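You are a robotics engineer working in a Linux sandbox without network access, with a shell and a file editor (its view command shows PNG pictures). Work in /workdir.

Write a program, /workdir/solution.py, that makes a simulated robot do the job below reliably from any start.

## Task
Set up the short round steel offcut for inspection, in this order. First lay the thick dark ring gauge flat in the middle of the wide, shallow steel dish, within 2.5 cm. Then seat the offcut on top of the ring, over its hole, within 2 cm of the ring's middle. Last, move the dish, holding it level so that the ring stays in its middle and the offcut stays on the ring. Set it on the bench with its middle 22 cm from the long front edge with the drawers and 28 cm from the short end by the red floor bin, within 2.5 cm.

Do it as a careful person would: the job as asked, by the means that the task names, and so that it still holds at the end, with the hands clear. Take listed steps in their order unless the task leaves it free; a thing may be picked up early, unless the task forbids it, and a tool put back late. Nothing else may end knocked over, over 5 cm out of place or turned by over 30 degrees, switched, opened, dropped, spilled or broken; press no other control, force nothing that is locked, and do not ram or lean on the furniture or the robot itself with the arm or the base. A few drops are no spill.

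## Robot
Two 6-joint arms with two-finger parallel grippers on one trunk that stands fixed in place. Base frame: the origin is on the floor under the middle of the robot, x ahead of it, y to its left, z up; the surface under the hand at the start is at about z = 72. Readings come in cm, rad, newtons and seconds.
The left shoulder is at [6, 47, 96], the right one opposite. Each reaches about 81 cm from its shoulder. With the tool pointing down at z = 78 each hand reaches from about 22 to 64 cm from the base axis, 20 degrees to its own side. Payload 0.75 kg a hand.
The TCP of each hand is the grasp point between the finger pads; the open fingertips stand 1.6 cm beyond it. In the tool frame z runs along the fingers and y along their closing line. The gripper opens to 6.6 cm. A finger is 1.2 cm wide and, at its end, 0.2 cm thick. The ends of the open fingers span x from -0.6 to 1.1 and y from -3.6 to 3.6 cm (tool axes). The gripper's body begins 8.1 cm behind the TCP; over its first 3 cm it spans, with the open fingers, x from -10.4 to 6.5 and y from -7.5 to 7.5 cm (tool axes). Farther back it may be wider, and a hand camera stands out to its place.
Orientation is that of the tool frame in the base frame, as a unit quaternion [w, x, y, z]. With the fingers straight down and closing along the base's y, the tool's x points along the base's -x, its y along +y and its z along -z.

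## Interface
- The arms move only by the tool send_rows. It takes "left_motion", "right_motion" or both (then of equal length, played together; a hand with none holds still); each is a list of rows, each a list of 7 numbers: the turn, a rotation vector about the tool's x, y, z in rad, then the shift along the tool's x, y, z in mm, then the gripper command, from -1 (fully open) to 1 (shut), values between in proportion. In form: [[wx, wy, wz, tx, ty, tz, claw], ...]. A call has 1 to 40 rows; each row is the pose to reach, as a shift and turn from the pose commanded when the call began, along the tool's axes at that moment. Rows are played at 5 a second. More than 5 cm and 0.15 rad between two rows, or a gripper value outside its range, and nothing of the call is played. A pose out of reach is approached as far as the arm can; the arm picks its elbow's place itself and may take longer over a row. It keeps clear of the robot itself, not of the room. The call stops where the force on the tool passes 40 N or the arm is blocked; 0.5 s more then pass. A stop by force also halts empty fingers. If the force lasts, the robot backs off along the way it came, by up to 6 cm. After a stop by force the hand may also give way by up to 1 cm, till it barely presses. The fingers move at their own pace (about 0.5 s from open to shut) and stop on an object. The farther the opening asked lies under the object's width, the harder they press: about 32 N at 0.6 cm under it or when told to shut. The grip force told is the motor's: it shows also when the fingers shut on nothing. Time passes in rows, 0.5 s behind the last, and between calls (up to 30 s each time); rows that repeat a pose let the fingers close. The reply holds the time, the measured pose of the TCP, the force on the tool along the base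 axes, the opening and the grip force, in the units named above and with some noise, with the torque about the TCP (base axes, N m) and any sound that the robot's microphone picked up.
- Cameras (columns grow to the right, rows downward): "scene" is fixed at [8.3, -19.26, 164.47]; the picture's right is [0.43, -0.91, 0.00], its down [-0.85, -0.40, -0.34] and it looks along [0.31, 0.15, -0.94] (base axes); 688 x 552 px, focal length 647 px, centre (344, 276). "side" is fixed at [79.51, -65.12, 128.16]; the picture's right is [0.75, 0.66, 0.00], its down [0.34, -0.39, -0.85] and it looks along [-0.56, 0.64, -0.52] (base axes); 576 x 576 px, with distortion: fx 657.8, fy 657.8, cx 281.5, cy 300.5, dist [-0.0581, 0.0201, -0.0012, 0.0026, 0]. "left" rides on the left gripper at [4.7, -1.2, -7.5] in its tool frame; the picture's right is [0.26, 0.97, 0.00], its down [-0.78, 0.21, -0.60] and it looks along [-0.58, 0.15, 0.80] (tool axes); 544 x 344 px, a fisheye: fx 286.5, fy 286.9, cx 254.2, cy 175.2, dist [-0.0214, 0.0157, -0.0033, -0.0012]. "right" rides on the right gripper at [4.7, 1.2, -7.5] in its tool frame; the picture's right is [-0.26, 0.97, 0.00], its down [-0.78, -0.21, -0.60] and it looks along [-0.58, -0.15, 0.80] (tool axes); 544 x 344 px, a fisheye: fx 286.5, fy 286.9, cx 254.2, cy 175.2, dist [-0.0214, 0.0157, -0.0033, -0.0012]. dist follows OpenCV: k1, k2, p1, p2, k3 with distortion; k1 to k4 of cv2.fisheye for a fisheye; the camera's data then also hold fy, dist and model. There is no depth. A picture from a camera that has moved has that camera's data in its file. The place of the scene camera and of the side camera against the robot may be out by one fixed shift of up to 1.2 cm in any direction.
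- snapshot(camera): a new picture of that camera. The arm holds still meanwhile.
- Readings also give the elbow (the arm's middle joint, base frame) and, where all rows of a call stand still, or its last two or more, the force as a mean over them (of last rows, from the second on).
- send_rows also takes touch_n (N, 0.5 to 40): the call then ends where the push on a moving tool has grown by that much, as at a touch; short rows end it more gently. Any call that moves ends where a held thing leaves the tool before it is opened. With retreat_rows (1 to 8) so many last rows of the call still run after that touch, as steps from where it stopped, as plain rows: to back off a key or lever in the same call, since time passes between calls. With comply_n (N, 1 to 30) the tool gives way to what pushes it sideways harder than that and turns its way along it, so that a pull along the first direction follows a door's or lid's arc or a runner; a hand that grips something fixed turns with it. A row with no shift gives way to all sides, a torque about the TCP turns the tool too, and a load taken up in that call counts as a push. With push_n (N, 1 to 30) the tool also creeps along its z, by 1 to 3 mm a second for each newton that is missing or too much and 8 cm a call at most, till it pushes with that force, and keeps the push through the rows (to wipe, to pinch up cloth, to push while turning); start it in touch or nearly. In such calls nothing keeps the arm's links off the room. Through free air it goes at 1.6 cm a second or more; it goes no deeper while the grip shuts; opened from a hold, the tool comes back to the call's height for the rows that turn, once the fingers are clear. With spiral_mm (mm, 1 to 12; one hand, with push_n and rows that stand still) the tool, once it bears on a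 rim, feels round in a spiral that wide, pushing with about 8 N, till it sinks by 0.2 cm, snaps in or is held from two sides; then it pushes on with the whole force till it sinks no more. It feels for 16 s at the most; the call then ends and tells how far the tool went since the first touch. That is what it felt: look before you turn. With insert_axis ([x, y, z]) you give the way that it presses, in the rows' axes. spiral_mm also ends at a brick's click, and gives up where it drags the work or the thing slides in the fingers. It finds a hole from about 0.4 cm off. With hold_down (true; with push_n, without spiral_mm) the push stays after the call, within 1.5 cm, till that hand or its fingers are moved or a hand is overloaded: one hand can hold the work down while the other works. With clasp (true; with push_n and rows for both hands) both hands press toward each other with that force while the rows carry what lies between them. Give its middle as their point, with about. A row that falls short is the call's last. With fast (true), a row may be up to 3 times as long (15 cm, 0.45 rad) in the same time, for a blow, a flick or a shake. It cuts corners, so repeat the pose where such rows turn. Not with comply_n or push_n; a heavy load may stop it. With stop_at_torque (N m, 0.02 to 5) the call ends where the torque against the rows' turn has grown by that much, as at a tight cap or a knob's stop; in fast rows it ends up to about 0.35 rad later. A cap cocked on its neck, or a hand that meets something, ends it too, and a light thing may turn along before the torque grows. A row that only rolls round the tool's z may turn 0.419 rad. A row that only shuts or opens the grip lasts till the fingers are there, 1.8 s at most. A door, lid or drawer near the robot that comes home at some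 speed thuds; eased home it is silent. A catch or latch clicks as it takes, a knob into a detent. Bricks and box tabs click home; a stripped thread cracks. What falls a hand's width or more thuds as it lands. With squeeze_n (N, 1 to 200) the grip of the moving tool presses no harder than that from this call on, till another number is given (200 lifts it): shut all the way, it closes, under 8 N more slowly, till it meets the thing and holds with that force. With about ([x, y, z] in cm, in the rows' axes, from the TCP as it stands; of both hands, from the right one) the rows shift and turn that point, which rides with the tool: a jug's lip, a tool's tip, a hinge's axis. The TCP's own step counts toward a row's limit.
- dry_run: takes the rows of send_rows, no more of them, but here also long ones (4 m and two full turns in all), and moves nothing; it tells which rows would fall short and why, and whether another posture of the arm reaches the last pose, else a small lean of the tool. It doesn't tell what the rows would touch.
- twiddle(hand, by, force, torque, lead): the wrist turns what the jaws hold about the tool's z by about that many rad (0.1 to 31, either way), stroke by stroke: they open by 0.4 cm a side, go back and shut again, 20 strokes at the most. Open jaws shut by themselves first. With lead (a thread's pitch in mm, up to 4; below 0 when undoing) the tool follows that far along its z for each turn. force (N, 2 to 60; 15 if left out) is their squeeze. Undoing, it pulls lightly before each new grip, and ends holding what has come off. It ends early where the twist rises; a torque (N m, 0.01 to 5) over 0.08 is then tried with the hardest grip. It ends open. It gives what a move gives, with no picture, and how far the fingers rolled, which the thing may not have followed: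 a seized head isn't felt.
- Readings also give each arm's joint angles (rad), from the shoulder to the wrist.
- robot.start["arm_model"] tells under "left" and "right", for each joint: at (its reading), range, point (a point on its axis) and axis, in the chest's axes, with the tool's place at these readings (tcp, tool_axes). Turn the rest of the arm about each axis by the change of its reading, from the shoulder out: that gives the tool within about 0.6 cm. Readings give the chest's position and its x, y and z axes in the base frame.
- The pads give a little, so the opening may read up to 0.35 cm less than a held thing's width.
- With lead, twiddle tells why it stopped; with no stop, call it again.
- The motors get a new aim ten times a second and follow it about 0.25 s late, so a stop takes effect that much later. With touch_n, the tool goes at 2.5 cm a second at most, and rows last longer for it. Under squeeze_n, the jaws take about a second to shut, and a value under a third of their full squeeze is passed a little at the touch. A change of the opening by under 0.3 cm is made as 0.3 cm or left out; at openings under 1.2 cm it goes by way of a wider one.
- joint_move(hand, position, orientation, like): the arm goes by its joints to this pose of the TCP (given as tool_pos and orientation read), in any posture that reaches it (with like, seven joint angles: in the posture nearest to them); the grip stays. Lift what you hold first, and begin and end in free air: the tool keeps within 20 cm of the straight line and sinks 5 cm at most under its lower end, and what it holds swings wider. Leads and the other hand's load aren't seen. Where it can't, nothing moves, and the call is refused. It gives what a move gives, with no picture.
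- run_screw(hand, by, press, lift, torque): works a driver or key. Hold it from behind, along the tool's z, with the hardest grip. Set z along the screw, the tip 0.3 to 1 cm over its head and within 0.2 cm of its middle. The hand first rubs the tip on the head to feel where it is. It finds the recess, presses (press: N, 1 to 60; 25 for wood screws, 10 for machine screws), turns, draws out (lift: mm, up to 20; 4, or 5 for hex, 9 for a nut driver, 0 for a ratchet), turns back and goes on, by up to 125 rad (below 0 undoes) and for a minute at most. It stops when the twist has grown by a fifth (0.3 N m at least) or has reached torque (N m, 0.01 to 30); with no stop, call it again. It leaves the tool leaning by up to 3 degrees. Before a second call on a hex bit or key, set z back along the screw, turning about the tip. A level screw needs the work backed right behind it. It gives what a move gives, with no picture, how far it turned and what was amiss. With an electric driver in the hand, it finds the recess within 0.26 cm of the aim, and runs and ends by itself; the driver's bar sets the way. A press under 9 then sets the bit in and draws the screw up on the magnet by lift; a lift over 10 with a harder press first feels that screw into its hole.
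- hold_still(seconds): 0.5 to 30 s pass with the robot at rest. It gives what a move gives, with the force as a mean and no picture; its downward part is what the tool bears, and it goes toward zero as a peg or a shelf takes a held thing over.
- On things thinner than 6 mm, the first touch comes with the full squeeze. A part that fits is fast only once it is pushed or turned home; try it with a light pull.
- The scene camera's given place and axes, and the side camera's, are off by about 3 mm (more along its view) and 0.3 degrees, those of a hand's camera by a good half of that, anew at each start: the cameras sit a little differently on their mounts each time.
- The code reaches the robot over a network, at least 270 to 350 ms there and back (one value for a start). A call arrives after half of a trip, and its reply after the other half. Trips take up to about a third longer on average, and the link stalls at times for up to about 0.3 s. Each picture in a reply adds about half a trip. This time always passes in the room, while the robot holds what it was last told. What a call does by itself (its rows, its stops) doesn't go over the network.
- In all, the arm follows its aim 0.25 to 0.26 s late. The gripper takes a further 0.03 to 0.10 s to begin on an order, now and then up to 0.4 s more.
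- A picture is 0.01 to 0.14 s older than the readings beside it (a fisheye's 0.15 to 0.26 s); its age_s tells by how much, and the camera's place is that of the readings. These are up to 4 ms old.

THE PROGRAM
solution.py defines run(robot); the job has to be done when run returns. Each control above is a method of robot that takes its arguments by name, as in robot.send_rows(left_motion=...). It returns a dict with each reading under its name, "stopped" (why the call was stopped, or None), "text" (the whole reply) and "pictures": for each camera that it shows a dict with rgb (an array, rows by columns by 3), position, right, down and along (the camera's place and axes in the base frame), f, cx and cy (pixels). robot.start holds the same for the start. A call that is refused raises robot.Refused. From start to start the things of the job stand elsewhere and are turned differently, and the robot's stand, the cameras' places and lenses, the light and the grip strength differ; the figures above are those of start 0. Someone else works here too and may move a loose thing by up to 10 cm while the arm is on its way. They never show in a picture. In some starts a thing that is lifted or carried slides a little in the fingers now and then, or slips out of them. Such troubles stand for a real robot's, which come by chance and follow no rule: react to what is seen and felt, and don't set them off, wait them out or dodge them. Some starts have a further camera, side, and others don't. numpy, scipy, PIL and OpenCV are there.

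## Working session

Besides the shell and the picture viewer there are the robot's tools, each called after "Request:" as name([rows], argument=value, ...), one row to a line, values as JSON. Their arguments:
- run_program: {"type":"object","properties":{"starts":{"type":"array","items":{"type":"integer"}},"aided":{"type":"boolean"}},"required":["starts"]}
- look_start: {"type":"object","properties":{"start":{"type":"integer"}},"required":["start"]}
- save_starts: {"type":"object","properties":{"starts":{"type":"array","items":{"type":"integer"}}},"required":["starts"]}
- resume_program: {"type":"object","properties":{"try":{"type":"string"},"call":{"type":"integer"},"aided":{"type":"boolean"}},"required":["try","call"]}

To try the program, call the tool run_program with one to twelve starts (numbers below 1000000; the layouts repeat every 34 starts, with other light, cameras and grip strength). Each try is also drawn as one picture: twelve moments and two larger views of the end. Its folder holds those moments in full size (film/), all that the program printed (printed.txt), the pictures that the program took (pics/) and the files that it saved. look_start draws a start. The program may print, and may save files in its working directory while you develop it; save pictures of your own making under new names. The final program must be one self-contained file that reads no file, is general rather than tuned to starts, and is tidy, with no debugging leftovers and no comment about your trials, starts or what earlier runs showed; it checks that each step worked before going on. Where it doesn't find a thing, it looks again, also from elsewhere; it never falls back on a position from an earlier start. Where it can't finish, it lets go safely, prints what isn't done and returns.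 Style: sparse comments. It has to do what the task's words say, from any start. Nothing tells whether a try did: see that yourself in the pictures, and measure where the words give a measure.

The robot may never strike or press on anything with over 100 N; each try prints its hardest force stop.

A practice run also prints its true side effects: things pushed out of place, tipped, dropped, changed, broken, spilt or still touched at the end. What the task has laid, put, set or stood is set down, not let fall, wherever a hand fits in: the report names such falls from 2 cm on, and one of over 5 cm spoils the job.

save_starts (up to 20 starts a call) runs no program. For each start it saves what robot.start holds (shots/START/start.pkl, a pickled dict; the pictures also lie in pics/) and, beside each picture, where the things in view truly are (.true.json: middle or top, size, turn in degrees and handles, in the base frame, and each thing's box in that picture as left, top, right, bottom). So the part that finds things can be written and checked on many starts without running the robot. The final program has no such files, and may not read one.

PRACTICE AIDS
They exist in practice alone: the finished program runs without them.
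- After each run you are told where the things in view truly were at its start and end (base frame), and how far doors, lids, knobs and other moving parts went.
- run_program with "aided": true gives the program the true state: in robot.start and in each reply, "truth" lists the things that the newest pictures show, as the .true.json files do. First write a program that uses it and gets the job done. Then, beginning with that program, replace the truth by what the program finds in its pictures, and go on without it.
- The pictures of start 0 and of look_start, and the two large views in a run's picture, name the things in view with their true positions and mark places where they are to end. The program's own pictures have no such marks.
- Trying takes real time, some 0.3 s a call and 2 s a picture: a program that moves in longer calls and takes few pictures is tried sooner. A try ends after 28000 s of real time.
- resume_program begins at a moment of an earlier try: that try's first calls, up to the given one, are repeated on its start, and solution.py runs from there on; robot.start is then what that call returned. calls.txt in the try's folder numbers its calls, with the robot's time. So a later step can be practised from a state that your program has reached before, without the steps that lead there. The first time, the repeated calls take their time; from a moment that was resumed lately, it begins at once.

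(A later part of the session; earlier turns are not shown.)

```bash
cd /workdir/dev; sed -n 420,720p main.py
```

```text
    def __init__(self, robot, side, bench):
        self.robot, self.side, self.bench = robot, side, bench
        self.model = {k: np.array(v, float) for k, v in robot.start["arm_model"][side].items()}
        self.chest = np.array(robot.start["chest position"], float)
        self.shoulder = self.chest + self.model["point"][1]
        self.skew, self.doubt, self.sure = np.zeros(16), np.diag(SKEW_SPREAD ** 2), False
        self.slack, self.claw, self.easy_reach = np.zeros(7), -1.0, 50.0
        self.read(robot.start)

    def read(self, reply):
        w, *xyz = reply[self.side + "_orientation"]
        self.read_axes = Rotation.from_quat([*xyz, w]).as_matrix()
        self.read_place = np.array(reply[self.side + "_tool_pos"], float)
        self.joints = np.array(reply[self.side + "_joint angles"], float)
        self.opening, self.force = reply[self.side + "_opening"], reply[self.side + "_force"]
        self.error = self.sensitivity(self.joints) @ self.skew

    @property
    def axes(self):
        return turn(self.error[:3]) @ self.read_axes

    @property
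    def angles(self):
        heading, side, lean = Rotation.from_matrix(self.axes @ DOWN).as_euler("ZXY")
        bearing = self.bearing(self.point())
        return np.array([bearing + (heading - bearing + np.pi) % (2 * np.pi) - np.pi, -lean, side])

    def point(self, at=TCP):
        return self.read_place + self.error[3:] + at @ self.axes.T

    def bearing(self, place):
        return np.arctan2(*(place[:2] - self.shoulder[:2])[::-1])

    def forward(self, joints):
        R, t, axes, points = np.eye(3), self.chest, [], []
        for axis, point, angle in zip(self.model["axis"], self.model["point"], joints - self.model["at"]):
            axes.append(R @ axis)
            points.append(t + R @ point)
            R = R @ turn(axis * angle)
            t = points[-1] - R @ point
        tcp = t + R @ self.model["tcp"]
        jacobian = np.c_[np.cross(axes, tcp - np.array(points)), WRIST_BACK * np.array(axes)].T
        return tcp, R @ self.model["tool_axes"].T, jacobian

    def sensitivity(self, joints):
        _, R, J = self.forward(joints)
        return np.c_[np.r_[J[3:] / WRIST_BACK, J[:3]], np.kron(np.eye(2), R), np.eye(6)[:, 3:]]

    def solve(self, place, axes, joints):
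        for _ in range(2):
            tcp, R, J = self.forward(joints)
            miss = np.r_[place - tcp, WRIST_BACK * turn_of(axes @ R.T)]
            joints = joints + J.T @ np.linalg.solve(J @ J.T + 0.3 * np.eye(6), miss)
        return joints

    def strain(self, place, angles, at, heavy=False):
        """How awkward a pose is; infinite if out of reach or too near the robot's platform."""
        R = orientation(angles)
        tcp = place - R @ at
        wrist = tcp - self.skew[-3:] - WRIST_BACK * R[:, 2] - self.shoulder
        body = tcp - self.skew[-3:] + BODY @ R.T
        room = np.maximum(body[:, 0] - PLATFORM_X, body[:, 2] - PLATFORM_TOP - 3).min()
        reach = np.linalg.norm(wrist)
        if reach > WRIST_REACH or np.hypot(*wrist[:2]) < 19 or room < 0.8:
            return np.inf
        return (0.06 * max(reach - self.easy_reach + 10 * heavy, 25 - reach, 0) ** 2 + 0.3 * max(3.5 - room, 0) ** 2
                + 0.3 * abs(angles[0] - self.bearing(tcp)))

    def play(self, rows, **options):
        try:
            reply = self.robot.send_rows(**{self.side + "_motion": np.array(rows, float).tolist()}, **options)
        except self.robot.Refused as refusal:
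            raise Setback(f"the {self.side} arm refused a move: {refusal}") from refusal
        before = self.joints
        self.read(reply)
        self.doubt[:13, :13] += np.diag((0.15 * SKEW_SPREAD[:13]) ** 2) * min(np.abs(self.joints - before).max(), 1)
        if reply["stopped"]:
            self.slack[:] = 0
            self.easy_reach -= 2 * ("force" in reply["stopped"])
            raise Setback(f"the {self.side} arm {reply['stopped']}")

    def follow(self, path):
        """Goes through poses, commanding each joint beyond its dead band the way that it moves."""
        tcp, R, _ = self.forward(self.joints)
        offset, twist = tcp - self.read_place, R @ self.read_axes.T
        first, lead = self.joints, self.slack.copy()
        origin, frame, _ = self.forward(first + lead)
        joints, held, rows = first, first.copy(), []
        for place, axes in path:
            for _ in range(2):
                error = self.sensitivity(joints) @ self.skew
                joints = self.solve(place - error[3:] + offset, twist @ turn(-error[:3]) @ axes, joints)
            moves = np.abs(joints - held) > 0.0015
            lead[moves] = (np.sign(joints - held) * DEAD_BAND / 2)[moves]
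            held[moves] = joints[moves]
            tcp, R, _ = self.forward(held + lead)
            rows.append([*turn_of(frame.T @ R), *(10 * (tcp - origin) @ frame), self.claw])
        self.play(rows + rows[-1:] * 2)
        DEBUG and _LOG.append(('follow', (self.side, len(path), first, held.copy(), self.slack.copy(), lead.copy(), self.joints), None))
        stuck = np.abs(self.joints - first) < 0.003
        lag = held + lead - self.joints
        self.slack = np.where(stuck, np.clip(lag, -DEAD_BAND / 2, DEAD_BAND / 2), lead)
        if abs(self.force[2]) > 17:  # a straining shoulder is not urged any harder
            self.slack[1] = lag[1]

    def go(self, place, angles=None, at=TCP, pace=2.6, within=0.5, tries=2):
        """Takes the tool's point 'at' straight to a place, by so many cm a row."""
        place = np.array(place, float)
        angles = self.angles if angles is None else np.array(angles, float)
        for _ in range(6):
            start, begin = self.point(at), self.angles
            way, swing = np.linalg.norm(place - start), np.linalg.norm(angles - begin)
            if not tries or (way < within and swing < 0.02 + 0.04 * within):
                return
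            count = int(max((way + swing * np.linalg.norm(at)) / pace, swing / min(0.085, 0.06 * pace))) + 1
            path = []
            for share in np.arange(1, min(count, 36) + 1) / count:
                axes = orientation(begin + share * (angles - begin))
                path.append((start + share * (place - start) - axes @ at, axes))
            self.follow(path)
            tries -= count <= 36
            DEBUG and print('  go', self.side, np.round(place, 1), np.round(np.degrees(angles)), 'miss', np.round(self.point(at) - place, 2), np.round(np.degrees(self.angles - angles), 1))

    def fingers(self, opening):
        self.claw = 1 - 2 * opening / FULL_OPENING
        self.play([[0, 0, 0, 0, 0, 0, self.claw]] * 3)

    def touch_down(self, force):
        self.play([[0, 0, 0, 0, 0, 0, self.claw]] * 6, push_n=force, insert_axis=(-UP @ self.axes).tolist())

    def back_off(self, z, pace=2.6):
        """Draws back along the fingers till the hand is that high."""
        along = self.axes[:, 2]
        if self.point()[2] < z - 1:
            self.go(self.point() + along * (z - self.point()[2]) / along[2], pace=pace, tries=1)

    def travel(self, place, angles, at=TCP):
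        """Goes to a pose by way of a safe height."""
        tcp = np.array(place) - orientation(angles) @ at
        if apart(tcp, self.point()) > 3 or abs(angles[0] - self.angles[0]) > 0.3:
            self.back_off(TRAVEL_Z)
            self.go([*tcp[:2], max(tcp[2], TRAVEL_Z)], angles, tries=1)
        self.go(place, angles, at, within=1.2)

    def park(self):
        place = self.shoulder + (30, np.sign(self.shoulder[1]) * 14, 0)
        if np.linalg.norm(self.point() - place) > 5:
            self.travel(place, (self.bearing(place), 0, 0))

    def inspect(self, place):
        """A picture of this place on the bench from above, or None if the hand can't get there."""
        at = np.array([-4.2, 0.0, 17.0])
        poses = [(self.bearing(place) + swing, lean, 0) for swing in np.radians(range(-90, 91, 30)) for lean in (-0.2, 0, 0.2, 0.4)]
        costs = [self.strain(place, angles, at) + 5 * (angles[1] + 0.2) ** 2 for angles in poses]
        if np.isinf(min(costs)):
            return None
        self.travel(place, poses[np.argmin(costs)], at)
        return self.look()

    def look(self):
        """A picture from the hand, set right by the bench map; it also corrects the hand's pose."""
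        view = View(self.robot.snapshot(camera=self.side)["pictures"][self.side])
        for sign in (1, -1):
            finger = (FINGER + (0, self.opening / 2, 0)) * (1, sign, 1)
            view = view.without(self.read_place + finger @ self.read_axes.T)
        A = self.sensitivity(self.joints)
        doubt = A @ self.doubt @ A.T + np.diag(np.repeat([0.005, 0.1], 3) ** 2)
        near, far = np.repeat([0.015, 0.3], 3), np.repeat([0.05, 1.0], 3)
        for spread in (near, far)[0 if (np.diag(doubt) < near ** 2).all() else 1:]:
            error = self.bench.locate(view, self.read_place, self.error, spread)
            self.sure = error is not None
            if self.sure:
                DEBUG and print('    news', np.round(np.degrees((error - self.error)[:3]), 1), np.round((error - self.error)[3:], 2))
                gain = self.doubt @ A.T @ np.linalg.inv(doubt)
                self.skew = self.skew + gain @ (error - self.error)
                self.doubt = self.doubt - gain @ A @ self.doubt
                self.error = A @ self.skew
                break
        view = view.moved(self.error, self.read_place)
        DEBUG and HOOK(self, view)
        return view


class Balance:
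    """Follows how the dish turns in the pinch, by where the hand's camera sees the ring in it."""

    PIVOT = np.array([0.0, 0.0, 1.3])

    def __init__(self, arm, view, at, ring_top):
        disc = np.mgrid[-3.2:3.2:0.2, -3.2:3.2:0.2, :1].reshape(3, -1).T
        points = ring_top + disc[np.linalg.norm(disc, axis=1) < 3.2]
        pattern = self.detail(view, points[None])[0]
        self.arm, self.at, self.pattern = arm, at, pattern[pattern != 0]
        self.points = (points[pattern != 0] - arm.point(self.PIVOT)) @ arm.axes

    @staticmethod
    def detail(view, points):
        return sample(view.free * np.tanh((blur(view.grey, 1.0) - blur(view.grey, 4.0)) / 0.1), view.project(points))

    def measure(self):
        """The droop and the dish's foot in tool axes; None if the ring isn't recognised."""
        view = self.arm.look()
        spins = np.moveaxis(np.radians(np.mgrid[-20:21, :1, -15:16]), 0, -1)[:, 0]
        points = self.points @ turn(spins.reshape(-1, 3)).transpose(0, 2, 1)
        seen = self.detail(view, self.arm.point(self.PIVOT + points))
        fit = seen @ self.pattern / (np.linalg.norm(seen, axis=1) * np.linalg.norm(self.pattern) + 1e-6)
        spin = spins.reshape(-1, 3)[fit.argmax()]
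        DEBUG and print('    droop', np.degrees(spin).round(), round(float(fit.max()), 2), len(self.pattern), self.arm.opening)
        return (spin[0], self.PIVOT + turn(spin) @ (self.at - self.PIVOT)) if fit.max() > 0.35 else None


# The job

@dataclass
class Move:
    """One hand's trip with a thing; 'at' is the middle of the thing's foot in tool axes."""
    arm: Arm
    thing: Thing
    source: np.ndarray
    target: np.ndarray
    at: np.ndarray
    take: tuple
    put: tuple
    cost: float


class Job:
    def __init__(self, robot):
        self.robot, self.bench = robot, BenchMap()
        self.arms = [Arm(robot, side, self.bench) for side in ("left", "right")]
        self.goal, self.places, self.clutter, self.seated = None, {}, None, False

    def overview(self):
        for arm in self.arms:
            arm.park()
        scene = View(self.robot.snapshot(camera="scene")["pictures"]["scene"])
        self.bench.add(scene)
        return scene

    def measure_edge(self, poses, *where):
        """A bench edge on which two pictures of the left hand agree."""
        arm, edges = self.arms[0], []
        for place, heading in poses:
            arm.travel(place, (heading, 0, 0))
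            view = arm.look()
            if not arm.sure:
                continue
            self.bench.add(view)
            edge = find_edge(view, *where)
            if edge is None:
                continue
            for other in edges:
                if abs((edge[0] - other[0]) @ edge[1]) < 0.7:
                    return np.mean([edge, other], axis=0)
            edges.append(edge)
        raise Setback("an edge of the bench can't be made out")

    def find_goal(self):
        self.overview()
        end = self.measure_edge((((34, 8, 94), -0.2), ((38, 16, 92), 1.2), ((42, 20, 90), 1.4), ((36, 18, 94), -0.2)),
                                (28.0, 22.0), (56.0, 56.0), 1, -1)
        front = self.measure_edge((((42, 14, 89), -3.0), ((45, 18, 90), -2.9), ((42, 10, 88), -3.2), ((46, 22, 88), -2.6)),
                                  (8.0, -4.0), (34.0, 28.0), 0, 1)
        goal = np.linalg.solve([front[1], end[1]], [front[0] @ front[1] + FROM_FRONT, end[0] @ end[1] + FROM_END])
        DEBUG and print(" goal", goal)
        self.goal = np.r_[goal, BENCH_Z]

    def can_lie(self, thing, foot):
        """Whether the thing would be on or beside each of those that belong under it."""
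        for holder in takewhile(lambda other: other.name != thing.name, STACK):
            base = self.places.get(holder.name)
            if base is not None:
                on_it = apart(foot, base) < holder.room and foot[2] > base[2] + 1
                beside = apart(foot, base) > holder.room + thing.radius - 0.8
                if not (on_it or beside):
                    return False
        return True

    def sightings_on(self, holder, thing, view):
        if holder.name not in self.places:
            return []
        seat = self.places[holder.name] + holder.seat * UP
        return [(foot, score) for foot, score in thing.sightings(view, seat, holder.room) if apart(foot, seat) < holder.room]

    def spot(self, view, middle, reach):
        """Notes what the view shows of the things not found yet."""
        # The dish's floor, seen through the ring's hole, looks much like a seated offcut.
        ways = ([(DISH, None, 0.4)],
                [(RING, None, 0.5), (BEDDED_RING, DISH, 0.5)],
                [(OFFCUT, None, 0.5), (OFFCUT, DISH, 0.5), (OFFCUT, RING, 0.35 if self.seated else 0.65)])
        for thing, options in zip(STACK, ways):
            if thing.name in self.places and self.can_lie(thing, self.places[thing.name]):
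                continue
            self.places.pop(thing.name, None)
            best = 0
            for kind, holder, least in options:
                for foot, score in self.sightings_on(holder, kind, view) if holder else kind.sightings(view, middle, reach):
                    if score - least > best and self.can_lie(thing, foot):
                        self.places[thing.name], best = foot, score - least

    def survey(self):
```

```bash
cd /workdir/dev; sed -n 720,1013p main.py; cat tail.py build.py
```

```text
    def survey(self):
        """Finds the three things, with the hands' cameras where the scene camera doesn't show them."""
        scene = self.overview()
        last, self.places = self.places, {}
        self.spot(scene, np.r_[(BENCH_LOW + BENCH_HIGH) / 2, BENCH_Z], (BENCH_HIGH - BENCH_LOW) / 2)
        aims = [place[:2] for name, place in last.items() if name not in self.places]
        aims += [self.places["dish"][:2]] if last and "dish" in self.places else []
        aims += [(x, y) for y in (-18, -34, -50, -64, -2, 14, 28) for x in (34, 52)]
        for aim in aims:
            if len(self.places) == 3:
                break
            aim = np.r_[aim, BENCH_Z]
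            arm, other = sorted(self.arms, key=lambda arm: apart(arm.shoulder, aim))
            other.park()
            view = arm.inspect(aim)
            if view is not None:
                if arm.sure:
                    self.bench.add(view)
                self.spot(view, aim, 13)
        for thing in STACK:
            if thing.name not in self.places:
                raise Missing(f"the {thing.name} can't be found")
            scene = scene.without(thing.outline(self.places[thing.name]))
        step = 0.4
        plain, seen = scene.flat(scene.plain, BENCH_LOW, tuple(((BENCH_HIGH - BENCH_LOW + (8, 0)) / step).astype(int)), step, BENCH_Z + 1)
        busy = cv2.morphologyEx((seen & (plain < 0.5)).astype(np.uint8), cv2.MORPH_OPEN, np.ones((4, 4)))
        self.clutter = BENCH_LOW + step * np.argwhere(busy)
        DEBUG and print(' survey', {t: np.round(p, 1).tolist() for t, p in self.places.items()})

    def obstacles(self, thing):
        """The ground plan of all that might be in the way of this thing."""
        mine, points = self.places[thing.name], [self.clutter]
        for other in STACK:
            foot = self.places[other.name]
            on_it = apart(foot, mine) < thing.radius and foot[2] >= mine[2]
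            if not on_it and foot[2] + other.height > mine[2] + 0.5:
                points.append(other.outline(foot)[:, :2])
        return cKDTree(np.concatenate(points))

    @staticmethod
    def crowding(obstacles, thing, a, b):
        return max(thing.radius + 1.5 - obstacles.query(np.linspace(a[:2], b[:2], 20))[0].min(), 0)

    @staticmethod
    def plan(arm, thing, source, target, obstacles):
        """The easiest way for this arm to take a thing from one place to another; its cost may be infinite."""
        if thing is DISH:
            grips = [((0, side * WALL_SLOPE), side * WALL_R, side * MOST_DROOP) for side in (1, -1)]
        else:
            grips = [((lean, 0), 0, 0) for lean in np.radians(range(-30, 21, 5))]
        moves = []
        for (lean, side), wall, droop in grips:
            depth = thing.tips + 0.5 + 0.3 * abs(np.sin(lean))
            at = (0, 0, 1.1) + (0, wall, -depth) @ orientation((0, lean, side))
            fingers = np.array([(0, s * (thing.gap / 2 + out), z) for s in (1, -1) for out, z in ((0.3, 1.6), (2, -2))]) - at
            options = []
            for foot in (source, target):
                headings = arm.bearing(foot) + np.radians(range(-120, 121, 15))
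                heavy = thing is DISH and foot is source
                costs = np.max([[arm.strain(foot, (h, lean, side + d), at, heavy) for h in headings] for d in {0, droop}], axis=0)
                room = obstacles.query([(foot + fingers @ orientation((h, lean, side)).T)[:, :2] for h in headings])[0]
                crowded = foot is source or foot[2] == BENCH_Z
                options.append((headings, costs + crowded * (np.maximum(2.5 - room, 0) ** 2).sum(1)))
            (takes, take_costs), (puts, put_costs) = options
            cost = take_costs[:, None] + put_costs + (0.5 if wall else 0.1) * np.abs(takes[:, None] - puts) + 12 * lean ** 2
            i, j = np.unravel_index(cost.argmin(), cost.shape)
            moves.append(Move(arm, thing, source, target, at, (takes[i], lean, side), (puts[j], lean, side), cost[i, j]))
        return min(moves, key=lambda move: move.cost)

    def route(self, thing, target):
        """The first move toward the target: straight there, or to a free place for the other hand."""
        source, obstacles = self.places[thing.name], self.obstacles(thing)

        def easiest(a, b):
            move = min((self.plan(arm, thing, a, b, obstacles) for arm in self.arms), key=lambda move: move.cost)
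            move.cost += 0.5 * self.crowding(obstacles, thing, a, b) if thing is DISH else 0
            return move

        best = easiest(source, target)
        least = best.cost
        for x in self.goal[0] + np.array([-10, -4, 2]):
            for y in (-16, -10, -4, 2, 8):
                stop = np.array([max(x, PLATFORM_X + 13), y, BENCH_Z])
                detour = 4 + 5 * self.crowding(obstacles, thing, stop, stop) + 0.02 * (apart(source, stop) + apart(stop, target))
                if detour < least and apart(source, stop) > 5:
                    first = easiest(source, stop)
                    total = detour + first.cost + easiest(stop, target).cost
                    if total < least:
                        best, least = first, total
        if np.isinf(least):
            raise Setback(f"the {thing.name} or its place is out of reach")
        DEBUG and print('route', best.arm.side, thing.name, np.round(best.source), np.round(best.target), np.round(np.degrees([best.take, best.put])).astype(int).tolist(), round(least, 1))
        return best

    def pick(self, move):
        arm, thing = move.arm, move.thing
        clear = thing.height - thing.tips + 1.0

        def approach(back):
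            arm.go(move.source, move.take, move.at + (0, 0, back), pace=1.2, within=0.15)

        def sight(needed):
            foot = thing.track(arm.look(), move.source)
            if foot is None and needed:
                raise Setback(f"the {thing.name} is not where it was")
            if foot is not None and (needed or thing is not DISH or apart(foot, move.source) > 1):
                move.source = foot
            return (move.source - arm.point(move.at)) @ arm.axes

        for other in self.arms:
            if other is not arm:
                other.park()
        arm.claw = 1 - 2 * thing.gap / FULL_OPENING
        arm.travel(move.source, move.take, move.at + (0, 0, clear + 7))
        miss = sight(True)
        for _ in range(3):
            if np.hypot(*miss[:2]) > 0.5 or miss[2] > clear + 1:
                approach(clear)
                if np.hypot(*sight(True)[:2]) > 0.5:
                    approach(clear)
            approach(0)
            miss = sight(False)
            DEBUG and print('  off', np.round(miss, 2))
            if np.abs(miss).max() < 0.35:
                break
        if np.abs(miss).max() > 0.7:
            raise Setback(f"the fingers don't get around the {thing.name}")
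        move.at = move.at + miss * (1, 0, 1)
        arm.fingers(0)
        DEBUG and print("  gripped", thing.name, arm.opening)
        if not thing.held_by(arm):
            raise Setback(f"the fingers missed the {thing.name}")

    @staticmethod
    def check_hold(move):
        """Makes sure of the grip and notes how the thing lies in it; gives the picture."""
        arm, thing = move.arm, move.thing
        if not thing.held_by(arm):
            raise Setback(f"the {thing.name} slipped out")
        view = arm.look()
        foot = thing.find(view, arm.point(move.at), 1.2, 0.3)
        if foot is not None:
            DEBUG and print('  slid', np.round((foot - arm.point()) @ arm.axes - move.at, 2), arm.opening)
            move.at = (foot - arm.point()) @ arm.axes
        return view

    def convey(self, move, place, angles):
        """Takes the ring or the offcut over a place, low, but clear of the dish's rim."""
        arm, start = move.arm, move.arm.point(move.at)
        path = np.linspace(start[:2], place[:2], 41)
        near = np.flatnonzero(np.linalg.norm(path - self.places["dish"][:2], axis=1) < DISH.radius + move.thing.radius + 4)
        if not len(near):
            legs = [(start, LOW_LIFT), (place, LOW_LIFT)]
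        else:
            legs = [(start, LOW_LIFT), (path[near[0]], LOW_LIFT)] if near[0] else []
            legs += [(path[near[0]], HIGH_LIFT), (place, HIGH_LIFT)]
        for k, (xy, lift) in enumerate(legs):
            share = apart(xy, start) / max(apart(place, start), 1e-6)
            arm.go([*xy[:2], BENCH_Z + lift], arm.angles + share * (angles - arm.angles), move.at, pace=1.2 if k else 0.5, within=0.3)
            if k == 0:
                self.check_hold(move)

    def aim(self, move, holder):
        """Hovers with the held thing right over its place, on the holder as it stands now; gives that place."""
        arm, target = move.arm, move.target
        seat, offset = target, (move.thing is OFFCUT and holder is not None) * SEAT_OFFSET * orientation(move.put)[:, 1]
        for attempt in range(6):
            view = self.check_hold(move).without(move.thing.outline(arm.point(move.at)))
            if holder is not None:
                foot = holder.track(view, seat - holder.seat * UP)
                if foot is None:
                    raise Setback(f"the {holder.name} is not where it was")
                seat = foot + holder.seat * UP
                target = seat + offset
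            miss = arm.point(move.at) - target
            if np.hypot(*miss[:2]) < 0.2 + 0.1 * attempt and miss[2] < 1.5:
                return target
            if np.hypot(*miss[:2]) > 1.2:
                arm.go(target + miss[2] * UP, move.put, move.at, pace=0.8, within=0.3)
            arm.go(target + 0.9 * UP, move.put, move.at, pace=0.8, within=0.15)
        raise Setback(f"the {move.thing.name} doesn't get to its place")

    def carry(self, move):
        """Takes the dish over its place, just clear of the bench, leaning the hand to keep it level."""
        arm, view = move.arm, move.arm.look()
        start = arm.point(move.at)
        balance = Balance(arm, view, move.at, start + self.places["ring"] - self.places["dish"] + RING_H * UP)
        lift = LOW_LIFT if self.crowding(self.obstacles(DISH), DISH, start, move.target) > 2 else DISH_LIFT
        sign = np.sign(move.take[2])
        lean = sign * MOST_DROOP / 3
        for share in np.linspace(0, 1, int(apart(start, move.target) / 12) + 2):
            place = start + share * (move.target - start) + lift * UP
            heading = move.take[0] + share * (move.put[0] - move.take[0])
            for _ in range(3):
                arm.go(place, (heading, 0, move.take[2] + lean), move.at, pace=0.9 if apart(place, arm.point(move.at)) > 3 else 0.35, within=0.35)
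                found = balance.measure()
                if found is None or not DISH.held_by(arm) or sign * found[0] > MOST_DROOP + 0.07:
                    raise Setback("the dish has shifted in the fingers")
                droop, move.at = found
                lean, before = sign * np.clip(sign * droop, 0, MOST_DROOP), lean
                if abs(lean - before) < 0.04 and np.linalg.norm(arm.point(move.at) - place) < 0.7:
                    break

    def put(self, move, target):
        """Lowers the held thing till it stands."""
        arm = move.arm
        arm.go(target + 0.1 * UP, None, move.at, pace=0.35, tries=1)
        for force in (1.5, 3, 5):
            arm.touch_down(force)
            DEBUG and print('  down', np.round(arm.point(move.at) - target, 2))
            if arm.point(move.at)[2] < target[2] + 0.4:
                break
        DEBUG and arm.look()
        self.places[move.thing.name] = arm.point(move.at)

    def put_back(self, move):
        """Sets the held thing down where it came from, or else right below."""
        if move.thing is not DISH:
            with suppress(Setback):
                self.convey(move, move.source, move.take)
                return self.put(move, move.source)
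        with suppress(Setback):
            if move.thing.held_by(move.arm):
                self.put(move, np.r_[move.arm.point(move.at)[:2], BENCH_Z])

    def transfer(self, move, holder):
        arm, thing = move.arm, move.thing
        try:
            self.pick(move)
            if thing is DISH:
                self.carry(move)
                self.put(move, move.target)
            else:
                self.convey(move, move.target, move.put)
                self.put(move, self.aim(move, holder))
                self.seated = holder is BEDDED_RING
        except Setback:
            if thing.held_by(arm):
                self.put_back(move)
            raise
        finally:
            if arm.claw == 1:
                arm.fingers(thing.gap)
            arm.back_off(BENCH_Z + 9, pace=1.0)
            DEBUG and arm.look()

    def open_steps(self):
        """For each step not done: what to move, where to, onto what, and its words."""
        dish, ring, offcut = (self.places.get(name) for name in ("dish", "ring", "offcut"))

        def near(a, b, limit):
            return a is not None and b is not None and apart(a, b) < limit

        steps = []
        if not near(ring, dish, 1.8):
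            steps.append((BEDDED_RING if near(ring, dish, FLOOR_R) else RING, DISH, "lay the ring in the middle of the dish"))
        if not near(offcut, ring, 1.5):
            steps.append((OFFCUT, BEDDED_RING, "seat the offcut on the ring"))
        if not near(dish, self.goal, 1.6):
            steps.append((DISH, None, "move the dish to its place"))
        return steps

    def advance(self):
        """Looks at the bench and makes the next move; False if none is left."""
        if self.goal is None:
            self.find_goal()
        self.survey()
        for thing, holder, _ in self.open_steps():
            target = self.goal if holder is None else self.places[holder.name] + holder.seat * UP
            move = self.route(thing, target)
            self.transfer(move, holder if move.target is target else None)
            return True
        return False


def run(robot):
    job, searches = Job(robot), 0
    for _ in range(ROUNDS):
        try:
            if not job.advance():
                break
        except Setback as setback:
            print(f"Setback: {setback}.")
            searches += isinstance(setback, Missing)
            if searches == SEARCHES:
                break
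    for arm in job.arms:
        with suppress(Setback):
            arm.park()
    left = [words for _, _, words in job.open_steps()]
    print("Not done: " + "; ".join(left) + "." if left else "Done.")


DEBUG = 0


import pickle as _pk, traceback as _tb
_LOG = []
_run = run
class _Rec:
    def __init__(s, r):
        s.r = r; s.start = r.start if 'arm_model' in r.start else {**_pk.load(open('/workdir/shots/7/start.pkl', 'rb')), **r.start}
        s.Refused = r.Refused; s.n = 0; s.T = {}; s.tilt = 0; s.bench = None; s.note(s.start)
    def note(s, o):
        T = {t['name'].split()[-1]: (t['centre'], t.get('tilt')) for t in o.get('truth', []) if t['name'].split()[-1] in ('gauge', 'dish', 'offcut')}
        for t in o.get('truth', []):
            if 'bench top' in t['name']: s.bench = t.get('top') or t.get('centre')
        new = {k: v for k, v in T.items() if s.T.get(k) != v}
        s.T.update(T)
        if 'dish' in T: s.tilt = max(s.tilt, T['dish'][1])
        return new
    def __getattr__(s, name):
        def call(**kw):
            o = getattr(s.r, name)(**kw); s.n += 1
            _LOG.append((name, kw, o))
            if name == 'send_rows':
                ex = [l for l in o['text'].split('\n') if not l.startswith(('left_', 'right_', 'chest', 'clock', 'stops so far')) and 'joints allow' not in l]
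                if ex or o['stopped']: print('  !! call', s.n, o['stopped'], ex)
            if name == 'snapshot': print('  [%d %s]' % (s.n, kw['camera']), s.note(o) or '')
            return o
        return call
def HOOK(arm, view):
    _LOG.append(('look', dict(side=arm.side, error=arm.error.copy(), place=arm.read_place, axes=arm.read_axes, opening=arm.opening, sure=arm.sure), None))
DEBUG = 1
def run(robot):
    import sys, io
    out = sys.stdout; sys.stdout = open('dbg.txt', 'w')
    _LOG.append(('start', {}, robot.start)); R = _Rec(robot)
    try: globals().get('experiment', _run)(R)
    except Exception: _tb.print_exc(file=sys.stdout); _tb.print_exc(limit=-1, file=out)
    try:
        T = R.T; d = lambda a, b: round(apart(a, b), 1)
        print('RESULT ring', d(T['gauge'][0], T['dish'][0]), 'offcut', d(T['gauge'][0], T['offcut'][0]), 'tilt', T['offcut'][1], 'goal', d(T['dish'][0], (R.bench[0] - 13, R.bench[1] + 72)), 'most dish tilt', R.tilt)
    except Exception as e: print('no result', repr(e))
    sys.stdout.close(); sys.stdout = out
    _pk.dump(_LOG, open('log.pkl', 'wb'))
    for l in open('dbg.txt'):
        if not l.startswith((' ', 'plan', 'route')): print(l.rstrip()[:160])
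lines=[l for l in open('/workdir/dev/main.py') if 'DEBUG' not in l]
open('/workdir/solution.py','w').write(''.join(lines).rstrip()+'\n')
```

```bash
cd /workdir/dev; cat crop.py; grep -n "droop\|Setback\|route\|survey\|gripped" ../runs/018_start1/dbg.txt | head -60; grep -n "^  \[" ../runs/018_start1/dbg.txt | sed -n 25,60p
```

```text
"""crop.py out half run:call[:key] ... -> top views around a thing"""
import sys,off,numpy as np,cv2,main as M
from PIL import Image
out,half=sys.argv[1],float(sys.argv[2]); ims=[]; cache={}
for a in sys.argv[3:]:
    p=a.split(':'); run,call=p[0],int(p[1]); key=p[2] if len(p)>2 else 'gauge'
    if run not in cache: cache[run]=off.views(run)
    last=None
    for n,cam,v,T,info in cache[run]:
        if key in T: last=np.array(T[key]['centre'])
        if n==call: break
    c=last; px=v.project(c); d=np.linalg.norm(c-v.place); h=half*v.lens['f']/d
    g=np.linspace(-h,h,300); im=cv2.remap(v.rgb,(px[0]+g[None]+0*g[:,None]).astype('f4'),(px[1]+g[:,None]+0*g[None]).astype('f4'),cv2.INTER_CUBIC).clip(0,255).astype('u1')
    cv2.putText(im,a,(2,12),0,0.45,(255,255,0),1); ims.append(im)
while len(ims)%4 and len(ims)>4: ims.append(0*ims[0])
Image.fromarray(np.vstack([np.hstack(ims[i:i+4]) for i in range(0,len(ims),4)])).save(out)
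35: survey {'dish': [34.0, -34.3, 72.0], 'ring': [48.0, -18.0, 72.0], 'offcut': [27.7, -15.4, 72.0]}
36:route right ring [ 48. -18.  72.] [ 34. -34.  73.] [[80, 0, 0], [24, 0, 0]] 0.4
70:  gripped ring 5.05
116: survey {'dish': [34.0, -34.3, 72.0], 'ring': [33.8, -34.2, 73.4], 'offcut': [27.7, -15.4, 72.0]}
117:route right offcut [ 28. -15.  72.] [ 34. -34.  76.] [[41, -5, 0], [25, -5, 0]] 0.4
136:  gripped offcut 2.05
180: survey {'dish': [34.0, -34.3, 72.0], 'ring': [33.7, -34.2, 73.4], 'offcut': [33.3, -33.5, 75.9]}
181:route right dish [ 34. -34.  72.] [37.  8. 72.] [[9, 0, 18], [1, 0, 18]] 0.4
202:  gripped dish 0.25
207:    droop [ 8.  0. -2.] 0.59 707 0.34
211:    droop [18.  0. -2.] 0.34 707 0.43
219:Setback: the dish has shifted in the fingers.
229: survey {'dish': [33.4, -34.0, 72.0], 'ring': [33.2, -33.9, 73.4], 'offcut': [60.9, 36.9, 72.0]}
230:route left offcut [61. 37. 72.] [31.  2. 72.] [[-10, 10, 0], [-61, 10, 0]] 6.6
239:Setback: the offcut is not where it was.
249: survey {'dish': [33.4, -33.9, 72.0], 'ring': [33.2, -33.9, 73.4], 'offcut': [60.9, 36.9, 72.0]}
250:route left offcut [61. 37. 72.] [31.  2. 72.] [[-10, 10, 0], [-61, 10, 0]] 6.6
259:Setback: the offcut is not where it was.
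269: survey {'dish': [33.4, -33.9, 72.0], 'ring': [33.2, -33.9, 73.4], 'offcut': [60.9, 36.9, 72.0]}
270:route left offcut [61. 37. 72.] [31.  2. 72.] [[-10, 10, 0], [-61, 10, 0]] 6.6
279:Setback: the offcut is not where it was.
289: survey {'dish': [33.4, -33.9, 72.0], 'ring': [33.2, -33.9, 73.4], 'offcut': [60.9, 36.9, 72.0]}
290:route left offcut [61. 37. 72.] [31.  2. 72.] [[-10, 10, 0], [-61, 10, 0]] 6.6
299:Setback: the offcut is not where it was.
309: survey {'dish': [33.4, -33.9, 72.0], 'ring': [33.2, -33.9, 73.4], 'offcut': [60.9, 36.9, 72.0]}
310:route left offcut [61. 37. 72.] [31.  2. 72.] [[-10, 10, 0], [-61, 10, 0]] 6.7
319:Setback: the offcut is not where it was.
329: survey {'dish': [33.4, -33.9, 72.0], 'ring': [33.2, -33.9, 73.4], 'offcut': [60.9, 36.9, 72.0]}
330:route left offcut [61. 37. 72.] [31.  2. 72.] [[-10, 10, 0], [-61, 10, 0]] 6.7
339:Setback: the offcut is not where it was.
349: survey {'dish': [33.4, -33.9, 72.0], 'ring': [33.2, -33.9, 73.4], 'offcut': [60.9, 36.9, 72.0]}
350:route left offcut [61. 37. 72.] [31.  2. 72.] [[-10, 10, 0], [-61, 10, 0]] 6.6
359:Setback: the offcut is not where it was.
369: survey {'dish': [33.4, -34.0, 72.0], 'ring': [33.2, -33.9, 73.4], 'offcut': [60.9, 36.9, 72.0]}
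370:route left offcut [61. 37. 72.] [31.  2. 72.] [[-10, 10, 0], [-61, 10, 0]] 6.7
379:Setback: the offcut is not where it was.
389: survey {'dish': [33.4, -33.9, 72.0], 'ring': [33.2, -33.9, 73.4], 'offcut': [60.9, 36.9, 72.0]}
390:route left offcut [61. 37. 72.] [31.  2. 72.] [[-10, 10, 0], [-61, 10, 0]] 6.7
399:Setback: the offcut is not where it was.
409: survey {'dish': [33.4, -33.9, 72.0], 'ring': [33.2, -33.9, 73.4], 'offcut': [60.9, 36.9, 72.0]}
410:route left offcut [61. 37. 72.] [31.  2. 72.] [[-10, 10, 0], [-61, 10, 0]] 6.6
419:Setback: the offcut is not where it was.
429: survey {'dish': [33.4, -34.0, 72.0], 'ring': [33.2, -33.9, 73.4], 'offcut': [60.9, 36.9, 72.0]}
430:route left offcut [61. 37. 72.] [31.  2. 72.] [[-10, 10, 0], [-61, 10, 0]] 6.6
439:Setback: the offcut is not where it was.
449: survey {'dish': [33.4, -34.0, 72.0], 'ring': [33.2, -33.9, 73.4], 'offcut': [60.9, 36.9, 72.0]}
450:route left offcut [61. 37. 72.] [31.  2. 72.] [[-10, 10, 0], [-61, 10, 0]] 6.7
459:Setback: the offcut is not where it was.
469: survey {'dish': [33.4, -34.0, 72.0], 'ring': [33.2, -33.9, 73.4], 'offcut': [60.9, 36.9, 72.0]}
470:route left offcut [61. 37. 72.] [31.  2. 72.] [[-10, 10, 0], [-61, 10, 0]] 6.7
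479:Setback: the offcut is not where it was.
489: survey {'dish': [33.4, -33.9, 72.0], 'ring': [33.2, -33.9, 73.4], 'offcut': [60.9, 36.9, 72.0]}
490:route left offcut [61. 37. 72.] [31.  2. 72.] [[-10, 10, 0], [-61, 10, 0]] 6.7
499:Setback: the offcut is not where it was.
509: survey {'dish': [33.4, -33.9, 72.0], 'ring': [33.2, -33.9, 73.4], 'offcut': [60.9, 36.9, 72.0]}
510:route left offcut [61. 37. 72.] [31.  2. 72.] [[-10, 10, 0], [-61, 10, 0]] 6.6
519:Setback: the offcut is not where it was.
529: survey {'dish': [33.4, -33.9, 72.0], 'ring': [33.2, -33.9, 73.4], 'offcut': [60.9, 36.9, 72.0]}
530:route left offcut [61. 37. 72.] [31.  2. 72.] [[-10, 10, 0], [-61, 10, 0]] 6.6
539:Setback: the offcut is not where it was.
168:  [77 right] 
173:  [80 scene] 
184:  [83 right] 
190:  [86 right] 
197:  [90 right] 
203:  [92 right] {'gauge': ([33.2, -35.7, 74.6], 0), 'dish': ([33.3, -35.7, 74.1], 0), 'offcut': ([32.9, -35.0, 76.5], 0)}
206:  [95 right] {'gauge': ([32.7, -36.0, 74.9], 4), 'dish': ([32.9, -36.0, 74.4], 4), 'offcut': ([32.3, -35.1, 76.7], 4)}
210:  [98 right] {'gauge': ([32.8, -35.4, 74.9], 5), 'dish': ([33.0, -35.7, 74.4], 5), 'offcut': ([33.5, -30.5, 74.4], 94)}
214:  [101 right] {'gauge': ([32.9, -35.4, 75.0], 5), 'dish': ([33.1, -35.7, 74.5], 5), 'offcut': ([28.3, -33.5, 75.2], 85)}
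216:  [104 right] {'gauge': ([32.9, -35.4, 74.6], 0), 'dish': ([33.0, -35.5, 74.1], 0), 'offcut': ([28.4, -33.7, 74.5], 90)}
222:  [107 scene] 
233:  [110 left] 
237:  [111 left] 
242:  [114 scene] 
253:  [117 left] 
257:  [118 left] 
262:  [121 scene] 
273:  [124 left] 
277:  [125 left] 
282:  [128 scene] 
293:  [131 left] 
297:  [132 left] 
302:  [135 scene] 
313:  [138 left] 
317:  [139 left] 
322:  [142 scene] 
333:  [145 left] 
337:  [146 left] 
342:  [149 scene] 
353:  [152 left] 
357:  [153 left] 
362:  [156 scene] 
373:  [159 left] 
377:  [160 left] 
382:  [163 scene] 
393:  [166 left] 
```

```bash
cd /workdir/dev; grep -n "droop\|Setback\|route\|survey\|gripped\|^  \[" ../runs/018_start31/dbg.txt | sed -n 28,100p | cut -c1-220
```

```text
154:  [71 right] {'offcut': ([41.9, -44.0, 77.4], 0)}
162:  [74 right] {'offcut': ([42.0, -44.1, 76.5], 0)}
166:  [77 right] 
171:  [80 scene] 
178: survey {'dish': [41.5, -43.3, 72.0], 'ring': [42.0, -43.5, 73.4], 'offcut': [41.9, -42.8, 75.9]}
179:route right dish [ 41. -43.  72.] [41.  9. 72.] [[-9, 0, 18], [-17, 0, 18]] 5.2
182:  [83 right] 
188:  [86 right] 
193:  [88 right] 
198:  gripped dish 0.26
199:  [90 right] {'gauge': ([42.0, -45.0, 74.6], 0), 'dish': ([41.4, -44.8, 74.1], 0), 'offcut': ([41.9, -44.2, 76.5], 0)}
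202:  [93 right] {'gauge': ([41.6, -45.2, 76.1], 5), 'dish': ([41.0, -45.0, 75.6], 5), 'offcut': ([41.5, -44.2, 77.9], 5)}
203:    droop [ 9.  0. -1.] 0.63 592 0.35
205:  [95 right] {'gauge': ([42.3, -44.9, 77.0], 1), 'dish': ([41.7, -44.7, 76.6], 1), 'offcut': ([42.2, -44.0, 78.9], 1)}
208:    droop [14.  0. -1.] 0.49 592 0.38
210:  [97 right] {'gauge': ([42.0, -44.0, 76.0], 6), 'dish': ([41.2, -44.6, 75.6], 6), 'offcut': ([43.2, -39.6, 75.4], 96)}
211:    droop [11.  0. 13.] 0.22 592 0.54
216:  [102 right] {'gauge': ([42.1, -44.3, 74.9], 4), 'dish': ([41.4, -44.8, 74.4], 4), 'offcut': ([43.3, -39.8, 75.1], 86)}
218:  [105 right] {'gauge': ([42.1, -44.2, 74.6], 0), 'dish': ([41.4, -44.7, 74.1], 0), 'offcut': ([42.4, -39.8, 74.5], 90)}
221:Setback: the dish has shifted in the fingers.
224:  [108 scene] 
232:  [110 right] 
238:  [111 right] 
245:  [113 right] 
252:  [115 right] 
259:  [117 right] 
266:  [119 right] 
273:  [121 right] 
280:  [123 right] 
287:  [125 right] 
294:  [127 right] 
302:  [130 right] 
309:  [132 right] 
317:  [135 left] 
324:  [137 left] 
331:  [139 left] 
338:  [141 left] 
344:Setback: the offcut can't be found.
346:  [143 scene] 
354:  [145 right] 
361:  [147 right] 
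368:  [149 right] 
375:  [151 right] 
382:  [153 right] 
389:  [155 right] 
396:  [157 right] 
403:  [159 right] 
410:  [161 right] 
417:  [163 right] 
424:  [165 right] 
432:  [168 left] 
439:  [170 left] 
446:  [172 left] 
453:  [174 left] 
459:Setback: the offcut can't be found.
461:  [176 scene] 
468: survey {'dish': [41.3, -43.2, 72.0], 'ring': [42.0, -42.8, 73.4], 'offcut': [31.3, -67.1, 72.0]}
469:route right offcut [ 31. -67.  72.] [ 42. -43.  76.] [[-39, 0, 0], [7, 0, 0]] 0.1
472:  [179 right] 
477:  [180 right] 
480:Setback: the offcut is not where it was.
483:  [183 scene] 
490: survey {'dish': [41.3, -43.2, 72.0], 'ring': [42.0, -42.7, 73.4], 'offcut': [41.9, -42.4, 75.9]}
491:route right dish [ 41. -43.  72.] [41.  9. 72.] [[-9, 0, 18], [-17, 0, 18]] 4.1
494:  [186 right] 
500:  [189 right] 
505:  [191 right] 
511:  gripped dish 0.24
512:  [193 right] 
515:  [196 right] {'gauge': ([41.7, -44.3, 76.1], 5), 'dish': ([41.0, -44.8, 75.7], 5), 'offcut': ([43.3, -40.4, 75.6], 95)}
518:    droop [10.  0.  1.] 0.58 654 0.35
520:  [198 right] {'gauge': ([42.4, -44.3, 77.7], 1), 'dish': ([41.6, -44.8, 77.2], 1), 'offcut': ([41.7, -39.5, 77.6], 89)}
524:    droop [10.  0.  1.] 0.68 654 0.37
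```

```bash
cd /workdir/dev; python3 crop.py /tmp/lying.png 4 018_start1:107:offcut 018_start1:98:offcut 018_start1:101:offcut 018_start1:104:offcut 018_start31:108:offcut 018_start31:110:offcut 018_start31:111:offcut 018_start31:113:offcut; cat off.py; cat calls.py; python3 calls.py 018_start1 90 104
```

```text
import pickle,sys,numpy as np,cv2,importlib.util
sys.path.insert(0,'/workdir/dev')
import main as M
from util import save,grid
def log(run):
    import glob
    d=sorted(glob.glob(f'/workdir/runs/{run}*'),key=len)[0]
    return pickle.load(open(d+'/log.pkl','rb'))
def views(run):
    """yields (call no, camera, corrected masked View, truth dict, look info)"""
    L=log(run); n=0; out=[]
    for k,(name,kw,o) in enumerate(L):
        if name in('start','look','follow'): continue
        n+=1
        if name!='snapshot': continue
        v=M.View(o['pictures'][kw['camera']]); info=None
        T={t['name'].split()[-1]:t for t in o.get('truth',[])}
        if kw['camera']!='scene' and k+1<len(L) and L[k+1][0]=='look':
            info=L[k+1][1]
            for s in (1,-1):
                v=v.without(info['place']+((M.FINGER+(0,info['opening']/2,0))*(1,s,1))@info['axes'].T)
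            v=v.moved(info['error'],info['place'])
        out.append((n,kw['camera'],v,T,info))
    return out
def top(v,lo,hi,z=72,step=0.12):
    lo=np.array(lo,float);shape=tuple(((np.array(hi)-lo)/step).astype(int))
    im,seen=v.flat(v.rgb,lo,shape,step,z)
    im=im*(0.45+0.55*seen[...,None])
    return im.astype(np.uint8)[::-1,::-1].copy()
import off,sys,numpy as np
np.set_printoptions(precision=3,suppress=True,linewidth=220)
L=off.log(sys.argv[1]); a,b=int(sys.argv[2]),int(sys.argv[3]); n=0
for name,kw,o in L:
    if name=='follow' and a<=n<=b: print('     want',np.degrees(kw[3]-kw[2]).round(1),'got',np.degrees(kw[6]-kw[2]).round(1),'slack',np.degrees(kw[4]).round(1),'lead',np.degrees(kw[5]).round(1))
    if name in('start','look','follow'): continue
    n+=1
    if name=='send_rows' and a<=n<=b:
        k=[k for k in kw if k.endswith('_motion')][0]; s=k.split('_')[0]
        print(n,s,len(kw[k]),np.round(kw[k][-1],2),o[s+'_tool_pos'],o[s+'_force'],o[s+'_moment'],o[s+'_joint angles'],o[s+'_opening'],'STOP' if o['stopped'] else '')
91 right 3 [0. 0. 0. 0. 0. 0. 1.] [34.76, -42.95, 75.57] [9.7, 1.9, 6.6] [0.4, 0.69, -0.12] [-0.08, 0.375, 0.0, 2.334, 0.634, 0.565, -0.677] 0.25 
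93 right 8 [ -0.07  -0.03  -0.04 -13.47   2.7  -21.2    1.  ] [34.97, -43.39, 76.37] [-2.9, 2.3, -13.6] [-0.71, -0.44, -0.19] [-0.127, 0.374, 0.0, 2.306, 0.646, 0.653, -0.782] 0.34 
     want [-2.7 -0.5  0.  -1.3  1.9  5.  -5.1] got [-2.7 -0.1  0.  -1.6  0.7  5.  -6. ] slack [ 0.2  0.8  0.   0.4  0.3 -0.3 -0.2] lead [-0.2 -0.8  0.  -0.4  0.3  0.3 -0.2]
94 right 5 [-0.01  0.01  0.04  6.09  5.43  1.75  1.  ] [34.77, -43.16, 76.35] [7.0, -1.6, -16.7] [-0.76, -0.41, 0.06] [-0.129, 0.374, 0.0, 2.314, 0.665, 0.654, -0.773] 0.34 
     want [ 0.1 -0.4  0.   0.3  1.1  0.   1. ] got [-0.1  0.   0.   0.5  1.1  0.1  0.5] slack [-0.2 -0.8  0.  -0.4  0.3  0.3 -0.2] lead [ 0.2 -0.8  0.   0.4  0.3  0.3  0.2]
96 right 8 [-0.07  0.    0.01 -5.53 -1.18 -0.32  1.  ] [35.49, -43.17, 77.16] [-7.2, 1.0, -0.7] [-0.63, -0.18, -0.12] [-0.166, 0.377, 0.0, 2.288, 0.719, 0.719, -0.833] 0.43 
     want [-1.9  0.3  0.  -1.2  2.8  3.6 -3.4] got [-2.1  0.2  0.  -1.5  3.1  3.7 -3.4] slack [ 0.2 -0.8  0.   0.4  0.3  0.2  0.2] lead [-0.2  0.8  0.  -0.4  0.3  0.3 -0.2]
97 right 4 [ 0.    0.03 -0.01 10.41  1.72  5.01  1.  ] [35.04, -43.04, 76.94] [1.7, -0.3, 0.0] [-0.51, -0.3, -0.21] [-0.161, 0.38, 0.0, 2.295, 0.709, 0.719, -0.84] 0.43 
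     want [ 0.2  0.2  0.   0.2 -0.3  0.   0. ] got [ 0.3  0.2  0.   0.4 -0.6  0.  -0.4] slack [-0.2  0.8  0.  -0.4  0.3  0.3 -0.2] lead [ 0.2  0.8  0.   0.4 -0.3  0.3 -0.2]
99 right 6 [ 0.01 -0.02  0.   -8.27 -7.83 10.2   1.  ] [35.14, -43.17, 75.82] [-11.7, -5.1, 13.3] [-0.14, 0.37, 0.42] [-0.164, 0.419, 0.0, 2.29, 0.735, 0.689, -0.878] 0.25 
     want [ 0.   2.7  0.  -0.1  1.8 -1.9 -2.4] got [-0.2  2.2  0.  -0.3  1.5 -1.7 -2.2] slack [ 0.2  0.8  0.   0.4 -0.3  0.3 -0.2] lead [ 0.2  0.8  0.  -0.4  0.3 -0.3 -0.2]
100 right 6 [0. 0. 0. 0. 0. 0. 1.] [35.18, -43.15, 75.8] [-8.8, -6.5, 13.2] [-0.02, 0.46, 0.46] [-0.164, 0.421, 0.0, 2.29, 0.738, 0.689, -0.883] 0.25 
102 right 3 [ 0.    0.    0.    0.    0.    0.   -0.03] [35.34, -42.91, 75.73] [-3.2, -0.4, 6.0] [0.27, 0.28, 0.29] [-0.157, 0.422, 0.0, 2.288, 0.752, 0.684, -0.881] 3.44 
103 right 9 [ -0.    -0.02  -0.01  -4.78   2.97 -69.82  -0.03] [35.5, -45.5, 81.01] [0.0, 1.0, -10.8] [-0.24, -0.35, -0.23] [-0.243, 0.272, 0.0, 2.251, 0.593, 0.871, -0.761] 3.44 
     want [-4.7 -9.1  0.  -2.  -8.8 10.4  6.7] got [-4.9 -8.6  0.  -2.1 -9.1 10.7  6.9] slack [ 0.2  0.8  0.  -0.4  0.3 -0.3 -0.2] lead [-0.2 -0.8  0.  -0.4 -0.3  0.3  0.2]
```

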